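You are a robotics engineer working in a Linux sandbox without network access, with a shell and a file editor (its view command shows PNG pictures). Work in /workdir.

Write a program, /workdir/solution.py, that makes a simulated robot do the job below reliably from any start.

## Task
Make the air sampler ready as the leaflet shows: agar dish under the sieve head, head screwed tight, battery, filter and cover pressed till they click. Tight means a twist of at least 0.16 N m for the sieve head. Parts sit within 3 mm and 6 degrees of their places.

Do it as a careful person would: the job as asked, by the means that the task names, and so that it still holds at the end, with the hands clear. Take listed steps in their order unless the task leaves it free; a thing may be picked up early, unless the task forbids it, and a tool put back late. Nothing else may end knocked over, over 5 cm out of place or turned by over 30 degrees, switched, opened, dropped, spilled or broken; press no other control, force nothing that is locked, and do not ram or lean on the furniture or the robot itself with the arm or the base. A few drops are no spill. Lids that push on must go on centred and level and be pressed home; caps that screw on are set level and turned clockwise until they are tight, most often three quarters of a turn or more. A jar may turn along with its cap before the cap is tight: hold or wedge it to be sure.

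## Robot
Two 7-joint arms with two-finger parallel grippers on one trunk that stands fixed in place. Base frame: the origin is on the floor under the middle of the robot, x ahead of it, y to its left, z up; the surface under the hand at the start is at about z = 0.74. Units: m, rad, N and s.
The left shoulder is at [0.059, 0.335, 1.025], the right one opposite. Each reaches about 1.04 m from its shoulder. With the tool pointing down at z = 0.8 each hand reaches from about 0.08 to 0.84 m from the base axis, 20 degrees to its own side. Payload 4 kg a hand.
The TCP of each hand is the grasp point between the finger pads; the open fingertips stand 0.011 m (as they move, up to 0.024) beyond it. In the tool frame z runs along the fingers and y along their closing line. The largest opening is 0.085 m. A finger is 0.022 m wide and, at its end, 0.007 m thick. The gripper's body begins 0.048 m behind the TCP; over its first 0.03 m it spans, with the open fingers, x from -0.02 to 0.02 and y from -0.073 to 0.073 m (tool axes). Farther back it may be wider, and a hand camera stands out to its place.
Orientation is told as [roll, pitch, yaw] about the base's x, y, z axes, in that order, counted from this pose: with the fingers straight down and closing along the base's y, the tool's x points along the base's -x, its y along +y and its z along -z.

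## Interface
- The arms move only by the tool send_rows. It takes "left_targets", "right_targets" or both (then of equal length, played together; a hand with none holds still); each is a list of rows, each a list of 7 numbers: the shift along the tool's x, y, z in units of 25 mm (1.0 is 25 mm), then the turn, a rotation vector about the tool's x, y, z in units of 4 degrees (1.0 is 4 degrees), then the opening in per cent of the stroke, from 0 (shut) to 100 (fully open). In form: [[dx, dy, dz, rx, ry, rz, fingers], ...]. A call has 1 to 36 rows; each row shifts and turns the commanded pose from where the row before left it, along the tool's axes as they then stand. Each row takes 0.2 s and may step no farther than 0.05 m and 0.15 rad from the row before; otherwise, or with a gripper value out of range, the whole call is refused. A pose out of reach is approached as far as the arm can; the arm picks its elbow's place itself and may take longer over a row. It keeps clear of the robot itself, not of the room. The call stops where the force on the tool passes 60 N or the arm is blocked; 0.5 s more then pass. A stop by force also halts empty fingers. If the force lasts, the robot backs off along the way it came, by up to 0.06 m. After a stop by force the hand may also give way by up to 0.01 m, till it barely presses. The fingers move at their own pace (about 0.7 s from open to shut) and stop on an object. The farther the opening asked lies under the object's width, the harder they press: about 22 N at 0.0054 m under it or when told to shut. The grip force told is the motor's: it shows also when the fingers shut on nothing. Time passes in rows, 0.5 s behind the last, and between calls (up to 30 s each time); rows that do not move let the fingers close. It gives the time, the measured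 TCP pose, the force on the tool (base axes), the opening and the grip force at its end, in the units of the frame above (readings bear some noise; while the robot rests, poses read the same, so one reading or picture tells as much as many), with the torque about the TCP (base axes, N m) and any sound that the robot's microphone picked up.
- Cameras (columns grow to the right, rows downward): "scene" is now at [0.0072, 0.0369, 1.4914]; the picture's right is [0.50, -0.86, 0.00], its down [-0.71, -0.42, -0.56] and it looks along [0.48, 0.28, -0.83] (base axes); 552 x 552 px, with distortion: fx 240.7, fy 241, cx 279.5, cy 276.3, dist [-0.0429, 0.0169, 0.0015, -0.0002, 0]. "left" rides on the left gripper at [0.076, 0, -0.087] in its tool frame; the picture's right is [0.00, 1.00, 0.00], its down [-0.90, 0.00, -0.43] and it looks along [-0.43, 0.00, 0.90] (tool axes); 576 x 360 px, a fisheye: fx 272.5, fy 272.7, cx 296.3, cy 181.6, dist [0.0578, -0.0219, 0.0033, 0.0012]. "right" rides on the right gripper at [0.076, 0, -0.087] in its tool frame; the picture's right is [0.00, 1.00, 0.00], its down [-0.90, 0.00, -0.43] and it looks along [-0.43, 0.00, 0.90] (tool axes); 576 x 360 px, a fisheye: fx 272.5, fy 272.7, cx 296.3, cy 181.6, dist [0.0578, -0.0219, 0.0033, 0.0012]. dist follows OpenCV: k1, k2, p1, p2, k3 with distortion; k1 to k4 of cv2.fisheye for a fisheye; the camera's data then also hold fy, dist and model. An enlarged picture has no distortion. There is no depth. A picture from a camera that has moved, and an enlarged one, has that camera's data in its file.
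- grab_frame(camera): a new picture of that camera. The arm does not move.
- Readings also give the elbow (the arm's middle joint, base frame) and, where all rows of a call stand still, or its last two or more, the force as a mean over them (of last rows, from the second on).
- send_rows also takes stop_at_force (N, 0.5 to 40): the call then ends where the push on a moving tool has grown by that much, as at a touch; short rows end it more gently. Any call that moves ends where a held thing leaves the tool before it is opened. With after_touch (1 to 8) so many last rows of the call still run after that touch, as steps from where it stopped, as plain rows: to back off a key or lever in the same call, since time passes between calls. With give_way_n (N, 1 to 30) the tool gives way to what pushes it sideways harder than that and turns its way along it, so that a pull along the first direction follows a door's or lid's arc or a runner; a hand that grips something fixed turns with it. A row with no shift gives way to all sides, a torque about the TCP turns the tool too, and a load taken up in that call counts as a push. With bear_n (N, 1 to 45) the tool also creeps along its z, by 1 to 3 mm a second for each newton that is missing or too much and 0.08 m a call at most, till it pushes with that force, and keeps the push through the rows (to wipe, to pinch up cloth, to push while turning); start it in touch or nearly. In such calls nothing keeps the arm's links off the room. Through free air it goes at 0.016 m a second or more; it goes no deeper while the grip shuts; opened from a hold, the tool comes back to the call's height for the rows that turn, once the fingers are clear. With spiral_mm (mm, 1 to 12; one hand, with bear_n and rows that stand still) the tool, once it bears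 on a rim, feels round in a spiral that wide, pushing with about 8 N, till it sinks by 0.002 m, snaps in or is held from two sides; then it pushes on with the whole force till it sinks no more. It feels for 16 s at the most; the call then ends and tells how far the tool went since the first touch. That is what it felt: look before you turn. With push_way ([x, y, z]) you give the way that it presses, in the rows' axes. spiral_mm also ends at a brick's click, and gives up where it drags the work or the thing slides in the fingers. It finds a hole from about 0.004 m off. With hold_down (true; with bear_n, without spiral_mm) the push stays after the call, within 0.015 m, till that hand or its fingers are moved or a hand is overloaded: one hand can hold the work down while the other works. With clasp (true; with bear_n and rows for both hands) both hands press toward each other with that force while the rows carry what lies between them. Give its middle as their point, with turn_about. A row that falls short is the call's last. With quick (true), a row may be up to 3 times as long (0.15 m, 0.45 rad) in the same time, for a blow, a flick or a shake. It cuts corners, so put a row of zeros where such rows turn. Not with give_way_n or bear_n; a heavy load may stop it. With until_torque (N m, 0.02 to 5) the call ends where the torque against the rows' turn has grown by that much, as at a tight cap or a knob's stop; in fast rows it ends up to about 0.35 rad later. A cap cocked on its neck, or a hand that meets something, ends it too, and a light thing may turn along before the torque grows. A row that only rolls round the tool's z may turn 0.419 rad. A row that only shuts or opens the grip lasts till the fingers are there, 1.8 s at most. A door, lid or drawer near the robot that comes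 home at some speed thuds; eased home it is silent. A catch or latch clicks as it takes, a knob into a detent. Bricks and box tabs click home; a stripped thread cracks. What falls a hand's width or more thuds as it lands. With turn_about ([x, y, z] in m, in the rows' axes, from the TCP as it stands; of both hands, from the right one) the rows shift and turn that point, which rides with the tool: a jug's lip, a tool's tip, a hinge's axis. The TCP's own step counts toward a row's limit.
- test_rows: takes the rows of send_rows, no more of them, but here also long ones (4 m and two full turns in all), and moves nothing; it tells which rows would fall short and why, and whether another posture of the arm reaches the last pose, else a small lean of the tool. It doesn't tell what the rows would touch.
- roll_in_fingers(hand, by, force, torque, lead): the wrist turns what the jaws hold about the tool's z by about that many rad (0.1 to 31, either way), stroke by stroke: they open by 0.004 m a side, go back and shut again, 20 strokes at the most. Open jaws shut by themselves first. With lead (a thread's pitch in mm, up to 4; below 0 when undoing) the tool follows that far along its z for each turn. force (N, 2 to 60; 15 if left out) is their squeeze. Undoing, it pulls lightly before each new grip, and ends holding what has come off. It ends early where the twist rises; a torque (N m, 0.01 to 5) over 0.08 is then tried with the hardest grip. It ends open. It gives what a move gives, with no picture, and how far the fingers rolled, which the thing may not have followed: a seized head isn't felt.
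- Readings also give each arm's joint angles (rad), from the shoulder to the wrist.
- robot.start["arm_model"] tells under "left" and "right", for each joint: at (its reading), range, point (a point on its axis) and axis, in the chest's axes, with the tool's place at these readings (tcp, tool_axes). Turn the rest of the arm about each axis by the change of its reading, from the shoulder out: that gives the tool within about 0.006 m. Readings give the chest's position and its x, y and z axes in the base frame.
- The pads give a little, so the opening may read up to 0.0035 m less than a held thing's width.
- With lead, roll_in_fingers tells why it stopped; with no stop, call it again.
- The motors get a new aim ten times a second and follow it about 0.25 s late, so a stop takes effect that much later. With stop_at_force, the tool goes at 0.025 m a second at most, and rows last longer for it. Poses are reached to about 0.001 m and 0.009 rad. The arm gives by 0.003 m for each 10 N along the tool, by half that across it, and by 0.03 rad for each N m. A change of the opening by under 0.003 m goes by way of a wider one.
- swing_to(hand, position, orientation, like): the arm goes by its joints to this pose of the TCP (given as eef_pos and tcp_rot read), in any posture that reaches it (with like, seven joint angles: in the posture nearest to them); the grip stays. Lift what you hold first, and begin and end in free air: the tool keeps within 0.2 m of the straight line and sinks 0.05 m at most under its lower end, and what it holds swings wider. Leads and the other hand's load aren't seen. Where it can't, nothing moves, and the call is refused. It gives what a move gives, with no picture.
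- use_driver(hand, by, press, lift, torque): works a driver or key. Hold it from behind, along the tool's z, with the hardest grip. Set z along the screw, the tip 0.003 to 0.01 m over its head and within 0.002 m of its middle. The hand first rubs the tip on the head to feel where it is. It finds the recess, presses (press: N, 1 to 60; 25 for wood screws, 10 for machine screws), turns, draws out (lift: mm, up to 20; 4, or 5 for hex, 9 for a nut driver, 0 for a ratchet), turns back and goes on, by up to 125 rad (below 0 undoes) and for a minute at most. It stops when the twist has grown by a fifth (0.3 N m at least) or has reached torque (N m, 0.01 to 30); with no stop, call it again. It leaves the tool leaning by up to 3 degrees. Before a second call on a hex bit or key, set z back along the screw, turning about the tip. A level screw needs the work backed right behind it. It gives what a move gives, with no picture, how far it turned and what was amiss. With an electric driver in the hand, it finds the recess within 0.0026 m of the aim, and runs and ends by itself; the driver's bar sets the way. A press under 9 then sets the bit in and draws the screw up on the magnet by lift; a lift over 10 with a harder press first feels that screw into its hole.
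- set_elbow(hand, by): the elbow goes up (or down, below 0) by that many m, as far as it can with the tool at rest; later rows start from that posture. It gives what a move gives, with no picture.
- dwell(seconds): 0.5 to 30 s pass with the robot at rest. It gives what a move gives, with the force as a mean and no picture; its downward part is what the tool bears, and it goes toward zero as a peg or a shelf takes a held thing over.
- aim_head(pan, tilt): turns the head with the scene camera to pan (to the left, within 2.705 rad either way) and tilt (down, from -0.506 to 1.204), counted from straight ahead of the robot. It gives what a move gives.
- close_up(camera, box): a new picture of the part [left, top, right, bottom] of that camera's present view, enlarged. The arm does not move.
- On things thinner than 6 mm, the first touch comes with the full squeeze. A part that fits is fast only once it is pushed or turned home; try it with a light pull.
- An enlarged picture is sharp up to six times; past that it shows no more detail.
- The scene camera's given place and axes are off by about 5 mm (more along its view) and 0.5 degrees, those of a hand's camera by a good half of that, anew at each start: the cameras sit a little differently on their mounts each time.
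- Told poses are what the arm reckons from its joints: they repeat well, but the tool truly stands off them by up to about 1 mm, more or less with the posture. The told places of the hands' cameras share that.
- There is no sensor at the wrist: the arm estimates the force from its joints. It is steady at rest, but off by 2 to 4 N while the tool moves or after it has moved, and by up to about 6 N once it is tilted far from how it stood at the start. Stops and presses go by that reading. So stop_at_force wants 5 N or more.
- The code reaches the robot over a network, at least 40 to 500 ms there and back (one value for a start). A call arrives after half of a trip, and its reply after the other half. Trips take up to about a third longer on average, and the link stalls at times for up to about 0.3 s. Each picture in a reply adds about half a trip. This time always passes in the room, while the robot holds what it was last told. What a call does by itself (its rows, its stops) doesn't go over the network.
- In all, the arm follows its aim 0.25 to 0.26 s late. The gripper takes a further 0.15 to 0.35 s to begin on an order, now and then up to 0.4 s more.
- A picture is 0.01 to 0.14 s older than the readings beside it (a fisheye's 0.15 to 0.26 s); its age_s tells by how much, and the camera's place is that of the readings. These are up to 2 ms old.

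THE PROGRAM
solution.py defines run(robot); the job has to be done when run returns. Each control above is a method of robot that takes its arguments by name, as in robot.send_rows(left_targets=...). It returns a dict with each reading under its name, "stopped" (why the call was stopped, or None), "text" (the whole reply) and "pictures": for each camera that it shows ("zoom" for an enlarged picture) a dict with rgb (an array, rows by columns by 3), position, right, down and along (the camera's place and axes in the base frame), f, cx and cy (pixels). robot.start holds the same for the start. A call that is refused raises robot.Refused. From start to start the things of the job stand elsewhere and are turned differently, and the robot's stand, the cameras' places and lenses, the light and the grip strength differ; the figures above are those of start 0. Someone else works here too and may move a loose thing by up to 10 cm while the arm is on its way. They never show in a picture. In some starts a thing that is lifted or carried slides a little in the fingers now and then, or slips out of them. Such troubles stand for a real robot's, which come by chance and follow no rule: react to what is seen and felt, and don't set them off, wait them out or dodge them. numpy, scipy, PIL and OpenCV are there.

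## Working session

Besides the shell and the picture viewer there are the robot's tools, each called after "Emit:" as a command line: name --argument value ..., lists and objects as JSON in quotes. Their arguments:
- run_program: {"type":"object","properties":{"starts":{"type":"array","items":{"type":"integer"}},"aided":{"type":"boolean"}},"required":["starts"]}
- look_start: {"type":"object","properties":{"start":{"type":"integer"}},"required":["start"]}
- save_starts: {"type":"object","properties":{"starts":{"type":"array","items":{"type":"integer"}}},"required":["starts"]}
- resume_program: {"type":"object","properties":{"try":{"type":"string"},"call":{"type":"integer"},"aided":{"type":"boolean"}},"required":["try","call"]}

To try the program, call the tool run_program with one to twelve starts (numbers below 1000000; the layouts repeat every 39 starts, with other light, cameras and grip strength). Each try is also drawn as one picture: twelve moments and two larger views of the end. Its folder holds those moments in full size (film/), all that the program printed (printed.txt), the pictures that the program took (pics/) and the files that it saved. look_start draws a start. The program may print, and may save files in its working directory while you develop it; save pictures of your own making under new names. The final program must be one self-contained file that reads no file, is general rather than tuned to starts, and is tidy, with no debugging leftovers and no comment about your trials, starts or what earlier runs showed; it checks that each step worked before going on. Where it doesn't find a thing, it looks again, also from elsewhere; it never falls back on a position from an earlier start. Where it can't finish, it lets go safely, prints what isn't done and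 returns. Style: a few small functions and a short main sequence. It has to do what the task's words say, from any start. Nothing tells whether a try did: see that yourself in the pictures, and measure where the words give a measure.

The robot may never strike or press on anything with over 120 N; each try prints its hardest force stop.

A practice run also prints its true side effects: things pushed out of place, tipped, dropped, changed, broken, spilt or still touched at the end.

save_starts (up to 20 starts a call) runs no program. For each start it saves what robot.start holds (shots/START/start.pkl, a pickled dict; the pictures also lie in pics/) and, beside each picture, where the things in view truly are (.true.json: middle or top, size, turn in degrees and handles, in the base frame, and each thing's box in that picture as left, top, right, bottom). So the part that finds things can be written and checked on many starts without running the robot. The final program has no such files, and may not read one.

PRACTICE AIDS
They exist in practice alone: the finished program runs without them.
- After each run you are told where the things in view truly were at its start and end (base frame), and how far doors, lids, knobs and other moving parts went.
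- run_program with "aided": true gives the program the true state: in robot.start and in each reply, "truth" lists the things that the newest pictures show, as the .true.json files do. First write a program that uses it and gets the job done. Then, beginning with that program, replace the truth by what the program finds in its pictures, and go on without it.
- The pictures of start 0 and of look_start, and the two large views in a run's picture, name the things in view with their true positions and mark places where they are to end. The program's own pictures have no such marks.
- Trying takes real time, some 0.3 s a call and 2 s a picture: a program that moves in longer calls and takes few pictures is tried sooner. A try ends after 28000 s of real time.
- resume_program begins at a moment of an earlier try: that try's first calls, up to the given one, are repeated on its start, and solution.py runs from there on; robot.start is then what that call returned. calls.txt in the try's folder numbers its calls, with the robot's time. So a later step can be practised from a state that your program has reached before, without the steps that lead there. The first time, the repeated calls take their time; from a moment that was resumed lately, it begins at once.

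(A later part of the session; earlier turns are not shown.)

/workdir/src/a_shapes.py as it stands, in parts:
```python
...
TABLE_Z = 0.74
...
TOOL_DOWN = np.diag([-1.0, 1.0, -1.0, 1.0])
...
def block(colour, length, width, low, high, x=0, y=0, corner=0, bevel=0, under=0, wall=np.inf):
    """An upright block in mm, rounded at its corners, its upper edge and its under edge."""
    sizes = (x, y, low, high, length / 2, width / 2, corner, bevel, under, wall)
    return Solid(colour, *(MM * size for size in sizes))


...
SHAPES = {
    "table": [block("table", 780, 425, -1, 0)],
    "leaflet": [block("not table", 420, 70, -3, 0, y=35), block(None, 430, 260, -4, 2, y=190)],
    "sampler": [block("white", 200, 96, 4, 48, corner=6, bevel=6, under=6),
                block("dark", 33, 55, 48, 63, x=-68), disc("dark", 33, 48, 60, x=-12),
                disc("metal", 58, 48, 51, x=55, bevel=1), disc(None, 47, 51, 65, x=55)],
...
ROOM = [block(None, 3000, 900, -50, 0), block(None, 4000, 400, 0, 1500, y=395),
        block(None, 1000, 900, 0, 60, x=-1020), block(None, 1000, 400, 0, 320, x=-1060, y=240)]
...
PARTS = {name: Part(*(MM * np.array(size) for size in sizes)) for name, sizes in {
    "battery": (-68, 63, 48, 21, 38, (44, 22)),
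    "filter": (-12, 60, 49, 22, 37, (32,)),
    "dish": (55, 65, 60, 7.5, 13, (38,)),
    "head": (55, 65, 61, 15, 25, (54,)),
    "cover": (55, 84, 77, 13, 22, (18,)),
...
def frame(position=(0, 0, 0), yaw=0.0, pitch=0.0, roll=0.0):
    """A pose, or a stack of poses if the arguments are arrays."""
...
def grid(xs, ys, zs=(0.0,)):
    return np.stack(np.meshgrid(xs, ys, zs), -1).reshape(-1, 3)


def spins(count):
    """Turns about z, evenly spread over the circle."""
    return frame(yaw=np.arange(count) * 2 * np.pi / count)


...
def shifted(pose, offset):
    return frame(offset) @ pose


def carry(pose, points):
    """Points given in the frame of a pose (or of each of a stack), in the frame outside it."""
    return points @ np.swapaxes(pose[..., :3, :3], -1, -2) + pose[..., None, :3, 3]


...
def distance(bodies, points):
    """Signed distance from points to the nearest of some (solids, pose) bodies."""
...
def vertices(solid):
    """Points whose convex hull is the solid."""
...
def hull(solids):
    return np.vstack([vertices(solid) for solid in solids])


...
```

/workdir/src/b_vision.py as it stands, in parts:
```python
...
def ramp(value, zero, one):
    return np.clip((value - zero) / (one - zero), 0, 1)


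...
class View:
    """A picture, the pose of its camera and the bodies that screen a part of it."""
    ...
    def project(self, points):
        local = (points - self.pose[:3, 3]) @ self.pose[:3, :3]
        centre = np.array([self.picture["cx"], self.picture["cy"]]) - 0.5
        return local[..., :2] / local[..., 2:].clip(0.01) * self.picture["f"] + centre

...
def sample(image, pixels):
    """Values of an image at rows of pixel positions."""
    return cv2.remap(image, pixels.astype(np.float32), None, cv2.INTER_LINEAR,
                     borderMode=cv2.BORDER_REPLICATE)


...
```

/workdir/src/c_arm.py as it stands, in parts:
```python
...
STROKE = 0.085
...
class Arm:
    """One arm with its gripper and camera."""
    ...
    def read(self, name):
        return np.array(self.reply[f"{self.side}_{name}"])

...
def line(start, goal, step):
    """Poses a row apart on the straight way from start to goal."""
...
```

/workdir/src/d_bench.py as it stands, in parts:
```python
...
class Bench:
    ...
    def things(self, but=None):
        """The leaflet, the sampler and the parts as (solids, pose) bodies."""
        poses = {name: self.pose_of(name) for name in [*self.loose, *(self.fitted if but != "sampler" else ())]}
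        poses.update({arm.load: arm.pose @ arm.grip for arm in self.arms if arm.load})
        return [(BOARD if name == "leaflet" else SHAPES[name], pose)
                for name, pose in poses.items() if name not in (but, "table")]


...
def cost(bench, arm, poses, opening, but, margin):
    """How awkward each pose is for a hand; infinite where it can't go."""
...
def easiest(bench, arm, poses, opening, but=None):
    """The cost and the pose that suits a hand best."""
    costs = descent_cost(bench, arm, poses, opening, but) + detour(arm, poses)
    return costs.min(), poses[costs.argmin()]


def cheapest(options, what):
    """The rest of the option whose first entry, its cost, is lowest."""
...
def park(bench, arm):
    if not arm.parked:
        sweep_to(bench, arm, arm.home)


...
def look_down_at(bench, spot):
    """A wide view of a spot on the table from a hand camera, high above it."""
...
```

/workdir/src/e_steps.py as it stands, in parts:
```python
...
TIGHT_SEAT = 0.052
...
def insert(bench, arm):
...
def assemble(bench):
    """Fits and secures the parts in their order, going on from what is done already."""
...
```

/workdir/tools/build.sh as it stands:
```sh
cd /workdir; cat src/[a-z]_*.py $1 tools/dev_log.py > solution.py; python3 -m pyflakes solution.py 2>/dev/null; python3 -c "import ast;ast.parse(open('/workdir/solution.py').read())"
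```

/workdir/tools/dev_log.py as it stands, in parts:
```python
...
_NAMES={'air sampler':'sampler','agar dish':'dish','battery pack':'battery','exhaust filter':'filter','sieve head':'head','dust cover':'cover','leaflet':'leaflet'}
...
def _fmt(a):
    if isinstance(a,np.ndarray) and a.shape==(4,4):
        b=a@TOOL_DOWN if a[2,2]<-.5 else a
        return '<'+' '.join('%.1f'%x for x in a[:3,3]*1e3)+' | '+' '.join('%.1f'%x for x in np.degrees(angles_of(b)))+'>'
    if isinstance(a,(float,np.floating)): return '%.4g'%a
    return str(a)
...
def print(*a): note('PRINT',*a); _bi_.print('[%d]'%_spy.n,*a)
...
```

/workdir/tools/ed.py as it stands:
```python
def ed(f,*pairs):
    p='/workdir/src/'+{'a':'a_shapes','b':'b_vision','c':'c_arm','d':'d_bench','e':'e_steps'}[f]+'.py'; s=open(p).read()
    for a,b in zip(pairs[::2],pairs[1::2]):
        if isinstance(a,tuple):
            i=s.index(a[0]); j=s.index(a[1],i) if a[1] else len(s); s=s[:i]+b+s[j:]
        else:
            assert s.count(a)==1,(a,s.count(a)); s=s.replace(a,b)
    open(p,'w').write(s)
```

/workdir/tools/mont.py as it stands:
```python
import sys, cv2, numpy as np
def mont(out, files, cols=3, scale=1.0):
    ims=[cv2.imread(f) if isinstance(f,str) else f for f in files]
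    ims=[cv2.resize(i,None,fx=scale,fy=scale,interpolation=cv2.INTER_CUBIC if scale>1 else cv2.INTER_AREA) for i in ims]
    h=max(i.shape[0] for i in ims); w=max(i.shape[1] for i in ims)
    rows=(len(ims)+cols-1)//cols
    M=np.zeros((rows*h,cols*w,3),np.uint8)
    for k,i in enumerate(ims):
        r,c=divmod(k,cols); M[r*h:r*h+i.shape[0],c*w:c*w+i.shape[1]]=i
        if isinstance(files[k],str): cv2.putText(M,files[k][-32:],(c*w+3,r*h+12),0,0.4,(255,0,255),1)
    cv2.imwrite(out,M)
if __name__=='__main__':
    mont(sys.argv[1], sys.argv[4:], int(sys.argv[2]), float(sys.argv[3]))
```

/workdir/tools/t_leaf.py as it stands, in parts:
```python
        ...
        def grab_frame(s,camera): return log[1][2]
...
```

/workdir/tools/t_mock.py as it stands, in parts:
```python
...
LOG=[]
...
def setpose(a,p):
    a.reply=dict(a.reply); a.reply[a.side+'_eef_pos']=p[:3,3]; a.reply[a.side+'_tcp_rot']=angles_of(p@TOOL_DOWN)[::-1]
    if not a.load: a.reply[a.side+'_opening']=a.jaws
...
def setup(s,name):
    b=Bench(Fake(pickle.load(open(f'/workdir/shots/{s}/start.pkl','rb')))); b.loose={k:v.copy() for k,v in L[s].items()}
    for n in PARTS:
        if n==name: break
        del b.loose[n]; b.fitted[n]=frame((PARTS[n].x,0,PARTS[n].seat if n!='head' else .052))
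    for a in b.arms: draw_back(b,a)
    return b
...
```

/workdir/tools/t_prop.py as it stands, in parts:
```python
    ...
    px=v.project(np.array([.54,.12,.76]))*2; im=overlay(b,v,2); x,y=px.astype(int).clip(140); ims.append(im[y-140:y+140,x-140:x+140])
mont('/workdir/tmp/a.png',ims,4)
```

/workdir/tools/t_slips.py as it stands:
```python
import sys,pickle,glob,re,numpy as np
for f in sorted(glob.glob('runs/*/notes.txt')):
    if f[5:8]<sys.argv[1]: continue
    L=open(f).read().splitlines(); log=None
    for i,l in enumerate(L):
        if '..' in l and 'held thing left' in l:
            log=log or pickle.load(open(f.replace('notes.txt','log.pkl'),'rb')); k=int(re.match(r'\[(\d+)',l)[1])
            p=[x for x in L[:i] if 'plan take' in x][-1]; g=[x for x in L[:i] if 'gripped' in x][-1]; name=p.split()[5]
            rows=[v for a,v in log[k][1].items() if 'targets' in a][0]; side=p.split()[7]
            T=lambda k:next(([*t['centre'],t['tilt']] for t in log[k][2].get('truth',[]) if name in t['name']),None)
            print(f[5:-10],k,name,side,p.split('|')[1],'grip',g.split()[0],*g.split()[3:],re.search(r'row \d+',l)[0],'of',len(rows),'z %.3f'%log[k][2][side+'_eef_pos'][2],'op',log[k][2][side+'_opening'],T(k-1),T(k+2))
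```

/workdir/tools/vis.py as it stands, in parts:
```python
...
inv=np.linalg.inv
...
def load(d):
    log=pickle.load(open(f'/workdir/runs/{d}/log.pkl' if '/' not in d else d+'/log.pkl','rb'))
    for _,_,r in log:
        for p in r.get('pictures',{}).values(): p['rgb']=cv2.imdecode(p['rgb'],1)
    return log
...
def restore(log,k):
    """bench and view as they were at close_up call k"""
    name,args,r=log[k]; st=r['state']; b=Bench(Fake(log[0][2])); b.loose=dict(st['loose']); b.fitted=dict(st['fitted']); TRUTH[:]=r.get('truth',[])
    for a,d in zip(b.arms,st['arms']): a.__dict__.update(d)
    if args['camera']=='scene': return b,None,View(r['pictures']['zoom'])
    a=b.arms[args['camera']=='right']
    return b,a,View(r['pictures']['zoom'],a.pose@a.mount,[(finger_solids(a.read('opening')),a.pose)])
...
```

```bash
cd /workdir; python3 tools/t_slips.py 021; grep -m1 table runs/021_start40/notes.txt; python3 - <<'EOF'
import pickle
log=pickle.load(open('/workdir/runs/021_start17/log.pkl','rb')); last=None
for k,(n,a,r) in enumerate(log):
    for t in r.get('truth',[]):
        if 'sampler' in t['name']:
            if last and abs(last[0]-t['centre'][0])>.003: print(k,n,t['centre'],r['left_eef_pos'],r['left_force'])
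            last=t['centre']
log=pickle.load(open('/workdir/runs/021_start40/log.pkl','rb'))
print([(k,r['time'],t['centre']) for k,(n,a,r) in enumerate(log[:66]) for t in r.get('truth',[]) if 'filter' in t['name'] and k>54])
EOF
cd tools; python3 - <<'EOF' >/dev/null
import warnings; warnings.simplefilter('ignore')
from vis import *
log=load('021_start40'); ims=[]
for k in range(57,77):
    if log[k][0]=='close_up': b,a,v=restore(log,k); im=cv2.resize(v.picture['rgb'][...,::-1],(400,400)); cv2.putText(im,str(k),(3,14),0,.5,(255,0,255),1); ims.append(im)
mont('/workdir/tmp/a.png',[ims[i] for i in (0,1,3)],3)
EOF
```

```text
021_start17 27 battery left  -151.1 0.0 0.0> 0.044 grip [25 0.0441 31.1 row 7 of 8 z 0.905 op 0.0365 [0.663, 0.238, 0.888, 0] [0.644, 0.167, 0.751, 90]
021_start17 38 battery left  -94.8 -10.0 0.0> 0.044 grip [36 0.0441 31.7 row 7 of 15 z 0.905 op 0.0365 [0.645, 0.168, 0.889, 90] [0.638, 0.166, 0.751, 90]
021_start17 64 battery left  150.3 14.8 0.2> 0.022 grip [62 0.022 31.4 row 7 of 7 z 0.906 op 0.0144 [0.563, -0.061, 0.882, 0] [0.684, 0.013, 0.765, 0]
021_start17 247 cover left  174.0 14.9 -0.0> 0.018 grip [245 0.0175 21.6 row 12 of 13 z 0.905 op 0.0099 [0.451, -0.004, 0.874, 0] [0.602, 0.209, 0.753, 0]
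021_start18 45 filter left  160.1 -0.0 -0.0> 0.032 grip [43 0.0315 17.1 row 10 of 10 z 0.903 op 0.0271 [0.469, 0.57, 0.885, 0] [0.472, 0.506, 0.756, 90]
021_start18 64 filter left  94.9 36.0 0.0> 0.0319 grip [63 0.0313 17.0 row 6 of 6 z 0.905 op 0.0244 [0.472, 0.506, 0.756, 90] [0.467, 0.601, 0.764, 180]
021_start18 87 filter left  112.1 -35.4 -12.3> 0.0319 grip [86 0.0315 21.1 row 6 of 6 z 0.905 op 0.0244 [0.531, 0.584, 0.756, 90] [0.54, 0.535, 0.764, 180]
021_start18 227 cover left  -146.2 -0.0 -0.0> 0.018 grip [225 0.0177 14.1 row 9 of 9 z 0.904 op 0.0099 [0.368, 0.016, 0.881, 0] [0.439, 0.102, 0.753, 0]
021_start19 27 battery left  96.2 22.0 -0.0> 0.044 grip [25 0.044 20.5 row 9 of 10 z 0.905 op 0.0364 [0.57, 0.01, 0.886, 0] [0.598, -0.019, 0.751, 90]
021_start19 176 cover left  -160.1 -0.0 -0.0> 0.018 grip [174 0.018 14.6 row 11 of 17 z 0.904 op 0.0096 [0.336, -0.033, 0.878, 0] [0.469, 0.013, 0.753, 0]
021_start40 46 filter left  110.4 -0.0 -0.0> 0.032 grip [44 0.0317 35.0 row 2 of 8 z 0.905 op 0.0271 [0.565, 0.644, 0.775, 164] [0.549, 0.644, 0.764, 180]
021_start40 56 filter left  -69.9 -45.0 0.0> 0.0319 grip [55 0.0317 34.4 row 6 of 6 z 0.906 op 0.024 [0.549, 0.644, 0.765, 180] [0.47, 0.84, 0.756, 90]
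[1 0] table 0.7056 0.6682 <420.2 407.9 740.0 | -90.6 0.0 0.0>
33 send_rows [0.722, 0.082, 0.772] [0.6446, 0.1745, 0.8167] [0.2, 1.0, 1.2]
35 send_rows [0.764, 0.113, 0.772] [0.6448, 0.1745, 0.7662] [-0.7, -0.1, 1.5]Traceback (most recent call last):
  File "<stdin>", line 9, in <module>
KeyError: 'time'
```

View /workdir/tmp/a.png

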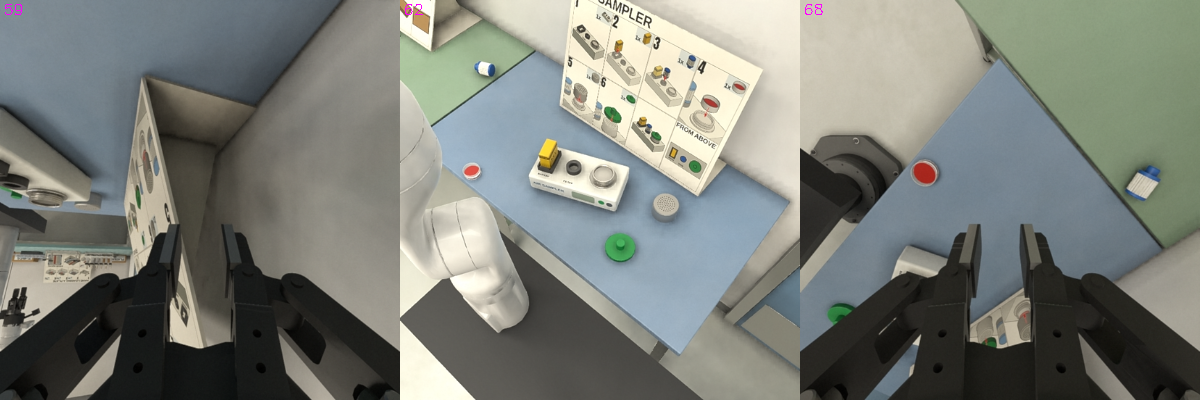

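```bash
cd /workdir/tools && python3 - <<'EOF'
from vis import *
L=pickle.load(open('layouts.pkl','rb')); D={}
for s in range(20):
    for t in {t['name']:t for c in('scene','left','right') for t in json.load(open(f'/workdir/shots/{s}/pics/000_{c}.true.json'))['things']}.values():
        c=t.get('centre') or t.get('middle')
        if c: D.setdefault(t['name'],[]).append([*carry(inv(L[s]['table']),np.array([c]))[0],*t.get('size',[0,0,0])])
for n,v in D.items(): v=np.array(v); print(n,len(v),v[:,:3].min(0),v[:,:3].max(0),v[:,3:].max(0))
log=load('021_start46'); k=[k for k,x in enumerate(log) if x[0]=='grab_frame'][-1]; 
ims=[]
for s in (7,1):
    p=pickle.load(open(f'/workdir/shots/{s}/start.pkl','rb'))['pictures']['scene']; v=View(p)
    xs,ys=np.arange(-1.1,.5,.0025),np.arange(.3,-.7,-.0025); P=carry(L[s]['table'],grid(xs,ys)); im=sample(p['rgb'],v.project(P).reshape(len(ys),len(xs),2))[...,::-1].copy()
    for x in (-.4,-.5,-.6,-.7): cv2.line(im,(int((x+1.1)/.0025),0),(int((x+1.1)/.0025),400),(255,0,255),1)
    for y in (-.2,-.4): cv2.line(im,(0,int((.3-y)/.0025)),(640,int((.3-y)/.0025)),(255,0,255),1)
    ims.append(im)
mont('/workdir/tmp/a.png',ims,2)
EOF
```

```text
air sampler 20 [-0.25 -0.1   0.03] [0.15 0.04 0.03] [0.2  0.1  0.07]
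agar dish 20 [-0.2  -0.2   0.01] [0.31 0.09 0.01] [0.04 0.04 0.01]
battery pack 20 [-0.3  -0.17  0.02] [0.05 0.02 0.03] [0.02 0.04 0.05]
exhaust filter 20 [-0.32 -0.15  0.02] [0.07 0.1  0.02] [0.03 0.03 0.05]
sieve head 20 [-0.12 -0.17  0.02] [0.28 0.12 0.02] [0.06 0.06 0.03]
dust cover 20 [ 0.18 -0.17  0.01] [0.33 0.04 0.01] [0.06 0.06 0.03]
leaflet 19 [-0.04  0.13  0.15] [0.11 0.17 0.15] [0.42 0.12 0.29]
```

View /workdir/tmp/a.png

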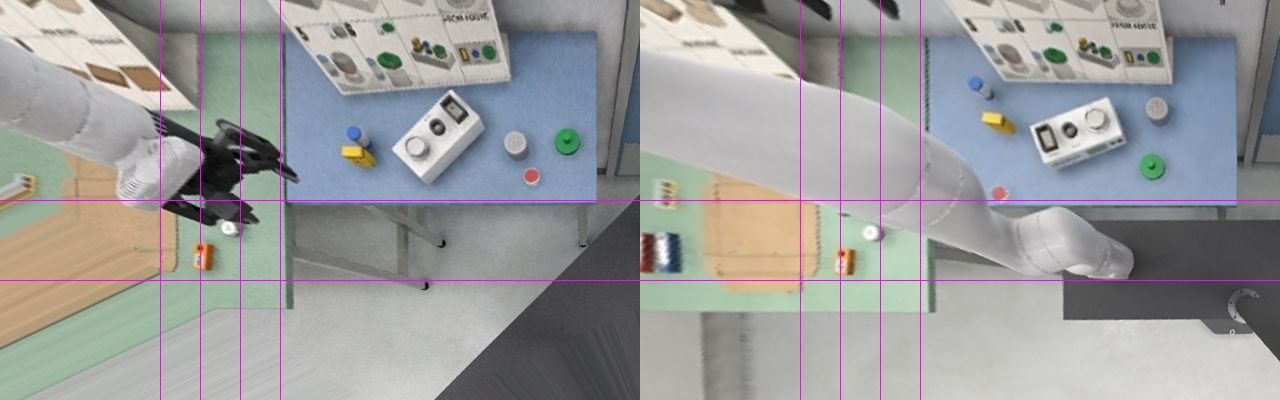

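```bash
cd /workdir && cat > tmp/e1.py <<'EOF'
import sys; sys.path.insert(0,'/workdir/tools')
from ed import ed
ed('a',('        block(None, 1000, 900, 0, 60, x=-1020)','BOARD ='),
'''        block(None, 1000, 900, 0, 40, x=-1160), block(None, 200, 320, 0, 40, x=-590, y=-340),
        block(None, 1000, 400, 0, 320, x=-1090, y=215)]
''')
ed('d',
('def table_spots(','def standing_poses'),
'''def table_spots(bench, step, heights=(0.0,)):
    """A grid over the table and the free end of the one next to it."""
    spots = grid(np.arange(*SEARCH_X, step), np.arange(*SEARCH_Y, step), heights)
    return carry(bench.loose["table"], spots[distance([(ROOM[2:], frame())], spots) > 0])


''',
'''Sighting = namedtuple''','''SEARCH_X, SEARCH_Y = (-0.65, 0.4), (-0.22, 0.22)    # in the table's frame
Sighting = namedtuple''',
'vertices(SHAPES["table"][0])))','grid(SEARCH_X, SEARCH_Y)))',
'''    poses = frame([*spot[:2], TABLE_Z]) @ spins(24) @ TOOL_DOWN @ frame((0.075, 0, -0.24))
    arm, pose = cheapest([(awkward, arm, pose) for arm in bench.arms
                          for awkward, pose in [easiest(bench, arm, poses, STROKE)]], "look at the table")
''','''    options = []
    for arm, lean in product(bench.arms, (0, -0.45, 0.45)):
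        tool = frame(pitch=lean) @ TOOL_DOWN @ frame((0.075, 0, -0.24))
        awkward, pose = easiest(bench, arm, frame([*spot[:2], TABLE_Z]) @ spins(24) @ tool, STROKE)
        options.append((awkward + 3 * abs(lean), arm, pose))
    arm, pose = cheapest(options, "look at the table")
    arm.jaws = arm.jaws if arm.load else STROKE
''',
'grid([0, -0.25, 0.25], [-0.08, 0.04])','grid([0, 0.25, -0.25, -0.47], [-0.05])',
'''    costs = [cost(bench, arm, route, opening, arm.load, 0.05)[:-1].sum() + 0.2 * len(route) for route in routes]
''','''    costs = [route_cost(bench, arm, route) for route in routes]
''',
'''    opening = max(arm.jaws, arm.read("opening"))
''','',
'''def sweep_to(''','''def route_cost(bench, arm, route):
    """Favours short ways that keep well clear of things, and a held part over the table."""
    costs = 0.2 + cost(bench, arm, route, max(arm.jaws, arm.read("opening")), arm.load, 0.05)
    if arm.load:
        costs += ramp((inv(bench.loose["table"]) @ route)[:, 1, 3], -0.12, -0.22)
    return costs[:-1].sum()


def sweep_to(''')
ed('e','np.arange(-0.13, 0.1, 0.03)','np.arange(-0.11, 0.1, 0.03)')
EOF
python3 tmp/e1.py; cat > tools/t_mock2.py <<'EOF'
from t_mock import *
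def follow(a,poses,start=None,**k): setpose(a,poses[-1]); a.heard='snap'
Arm.follow=follow
vis.inspect=lambda *a:None
def th(b,a,hold,angle,gently): b.fitted['head'][2,3]=.052; return False,1
vis.twist_head=th
def job2(args):
    s,seed=args; rng=np.random.default_rng(seed*100+s); b=setup(s,'battery'); name='sampler' if seed%2==0 else list(PARTS)[rng.integers(5)]; p0=b.loose[name]
    for i in range(10000):
        an=rng.uniform(0,7); r=.1 if i<200 else .04
        p=shifted(p0,[r*np.cos(an),r*np.sin(an),0]); H=carry(p,hull(SHAPES[name])); loc=carry(inv(b.loose['table']),H)
        if distance(b.things(name),H).min()>.003 and all(distance([(SHAPES[name],p)],carry(b.loose[n],hull(SHAPES[n]))).min()>.003 for n in PARTS if n!=name) and (np.abs(loc[:,:2])<[.39,.21]).all(): break
    b.loose[name]=p; LOG.clear()
    try: vis.look_down_at(b,b.loose['sampler'][:3,3]); vis.assemble(b); [vis.park(b,a) for a in b.arms]; res='ok'
    except Trouble as e: res=str(e)
    far=[]
    for spot in carry(b.loose["table"], grid([0, 0.25, -0.25, -0.47], [-0.05])):
        try: vis.look_down_at(b,spot)
        except Trouble as e: far.append(str(e))
    return args,name,res,sum(a.picks for a in b.arms),vis._fmt(p),far,list(LOG)
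if __name__=='__main__':
    R=Pool(2).map(job2,[(s,k) for s in range(20) for k in range(int(sys.argv[1]))],1); pickle.dump(R,open('/workdir/tmp/mock2.pkl','wb'))
    print('ok',sum(r[2]=='ok' for r in R),'of',len(R),'picks',np.bincount([r[3] for r in R]))
    for r in R:
        if r[2]!='ok' or r[5] and r[0][1]==0: print(*r[:6])
EOF
cd tools; time python3 t_mock2.py 6
```

```text
ok 119 of 120 picks [  0   1   0   0   0 118   1]
(8, 0) sampler no hand has room to take the filter 1 <661.4 47.2 740.0 | -167.0 0.0 0.0> []
real	5m25.435s
user	10m15.229s
sys	0m0.264s
```

```bash
cd /workdir && cat > tmp/res.py <<'EOF'

_LIMIT=420
_gr=get_ready
def get_ready(bench):
    for t in bench.robot.grab_frame(camera='scene').get('truth',[])+bench.robot.start.get('truth',[]):
        n=_NAMES.get(t['name'])
        if n in PARTS and t['centre'][2]>.8:
            bench.fitted[n]=frame((PARTS[n].x,0,TIGHT_SEAT if n=='head' else PARTS[n].seat)); bench.secured.add(n)
    _gr(bench)
EOF
sh tools/build.sh tmp/res.py
```

```text
(no output)
```

Emit:
resume_program --try "021_start40" --call 60 --aided true

```text
start 40: the program crashed; ended at 135 s after 7 calls; force stops 0; side effects: none; picture: runs/022_start40/film.png
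truly, at the start (base frame, m): air sampler middle [0.364, 0.406, 0.772], turned -69.0 degrees; agar dish middle [0.226, 0.614, 0.747], turned -118.0 degrees; battery pack middle [0.391, 0.601, 0.765], turned -9.0 degrees; exhaust filter middle [0.474, 0.642, 0.764], turned 86.0 degrees; sieve head middle [0.426, 0.218, 0.756], turned 77.0 degrees; dust cover middle [0.295, 0.236, 0.753], turned -110.0 degrees; leaflet middle [0.566, 0.392, 0.887], turned -91.0 degrees
truly, at the end (base frame, m): air sampler middle [0.364, 0.406, 0.772], turned -69.0 degrees; agar dish middle [0.226, 0.614, 0.747], turned -118.0 degrees; battery pack middle [0.34, 0.47, 0.814], turned -69.0 degrees; exhaust filter middle [0.47, 0.84, 0.756], turned 22.0 degrees; sieve head middle [0.426, 0.218, 0.756], turned 77.0 degrees; dust cover middle [0.295, 0.236, 0.753], turned -110.0 degrees; tin middle [0.128, 0.93, 0.748], turned -90.0 degrees
Traceback (most recent call last):
  File "solution.py", line 1332, in run
    try: _run(_spy)
         ~~~~^^^^^^
  File "solution.py", line 1256, in run
    if persevere(get_ready, bench, 4):
       ~~~~~~~~~^^^^^^^^^^^^^^^^^^^^^
  File "solution.py", line 1247, in persevere
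    step(bench)
    ~~~~^^^^^^^
  File "solution.py", line 1270, in get_ready
    _gr(bench)
    ~~~^^^^^^^
  File "solution.py", line 941, in get_ready
    draw_back(bench, arm)
    ~~~~~~~~~^^^^^^^^^^^^
  File "solution.py", line 719, in draw_back
    park(bench, arm)
    ~~~~^^^^^^^^^^^^
  File "solution.py", line 693, in park
    sweep_to(bench, arm, arm.home)
    ~~~~~~~~^^^^^^^^^^^^^^^^^^^^^^
  File "solution.py", line 684, in sweep_to
    costs = [route_cost(bench, arm, route) for route in routes]
             ~~~~~~~~~~^^^^^^^^^^^^^^^^^^^
  File "solution.py", line 670, in route_cost
    costs = 0.2 + cost(bench, arm, route, max(arm.jaws, arm.read("opening")), arm.load, 0.05)
                  ~~~~^^^^^^^^^^^^^^^^^^^^^^^^^^^^^^^^^^^^^^^^^^^^^^^^^^^^^^^^^^^^^^^^^^^^^^^
  File "solution.py", line 636, in cost
    for body in [(ROOM, bench.loose["table"]), (TRUNK, frame())] + idle + bench.things(but):
                                                                          ~~~~~~~~~~~~^^^^^
  File "solution.py", line 608, in things
    poses = {name: self.pose_of(name) for name in [*self.loose, *(self.fitted if but != "sampler" else ())]}
                   ~~~~~~~~~~~~^^^^^^
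  File "solution.py", line 595, in pose_of
    return self.loose["sampler"] @ self.fitted[name] if name in self.fitted else self.loose[name]
           ~~~~~~~~~~^^^^^^^^^^^
KeyError: 'sampler'
```

```bash
cd /workdir && ls && cat tmp/res.py && cat tools/build.sh && wc -l src/*.py
```

```text
pics
runs
shots
solution.py
src
start0
tmp
tools

_LIMIT=420
_gr=get_ready
def get_ready(bench):
    for t in bench.robot.grab_frame(camera='scene').get('truth',[])+bench.robot.start.get('truth',[]):
        n=_NAMES.get(t['name'])
        if n in PARTS and t['centre'][2]>.8:
            bench.fitted[n]=frame((PARTS[n].x,0,TIGHT_SEAT if n=='head' else PARTS[n].seat)); bench.secured.add(n)
    _gr(bench)
cd /workdir; cat src/[a-z]_*.py $1 tools/dev_log.py > solution.py; python3 -m pyflakes solution.py 2>/dev/null; python3 -c "import ast;ast.parse(open('/workdir/solution.py').read())"
  205 src/a_shapes.py
  209 src/b_vision.py
  165 src/c_arm.py
  347 src/d_bench.py
  335 src/e_steps.py
 1261 total
```

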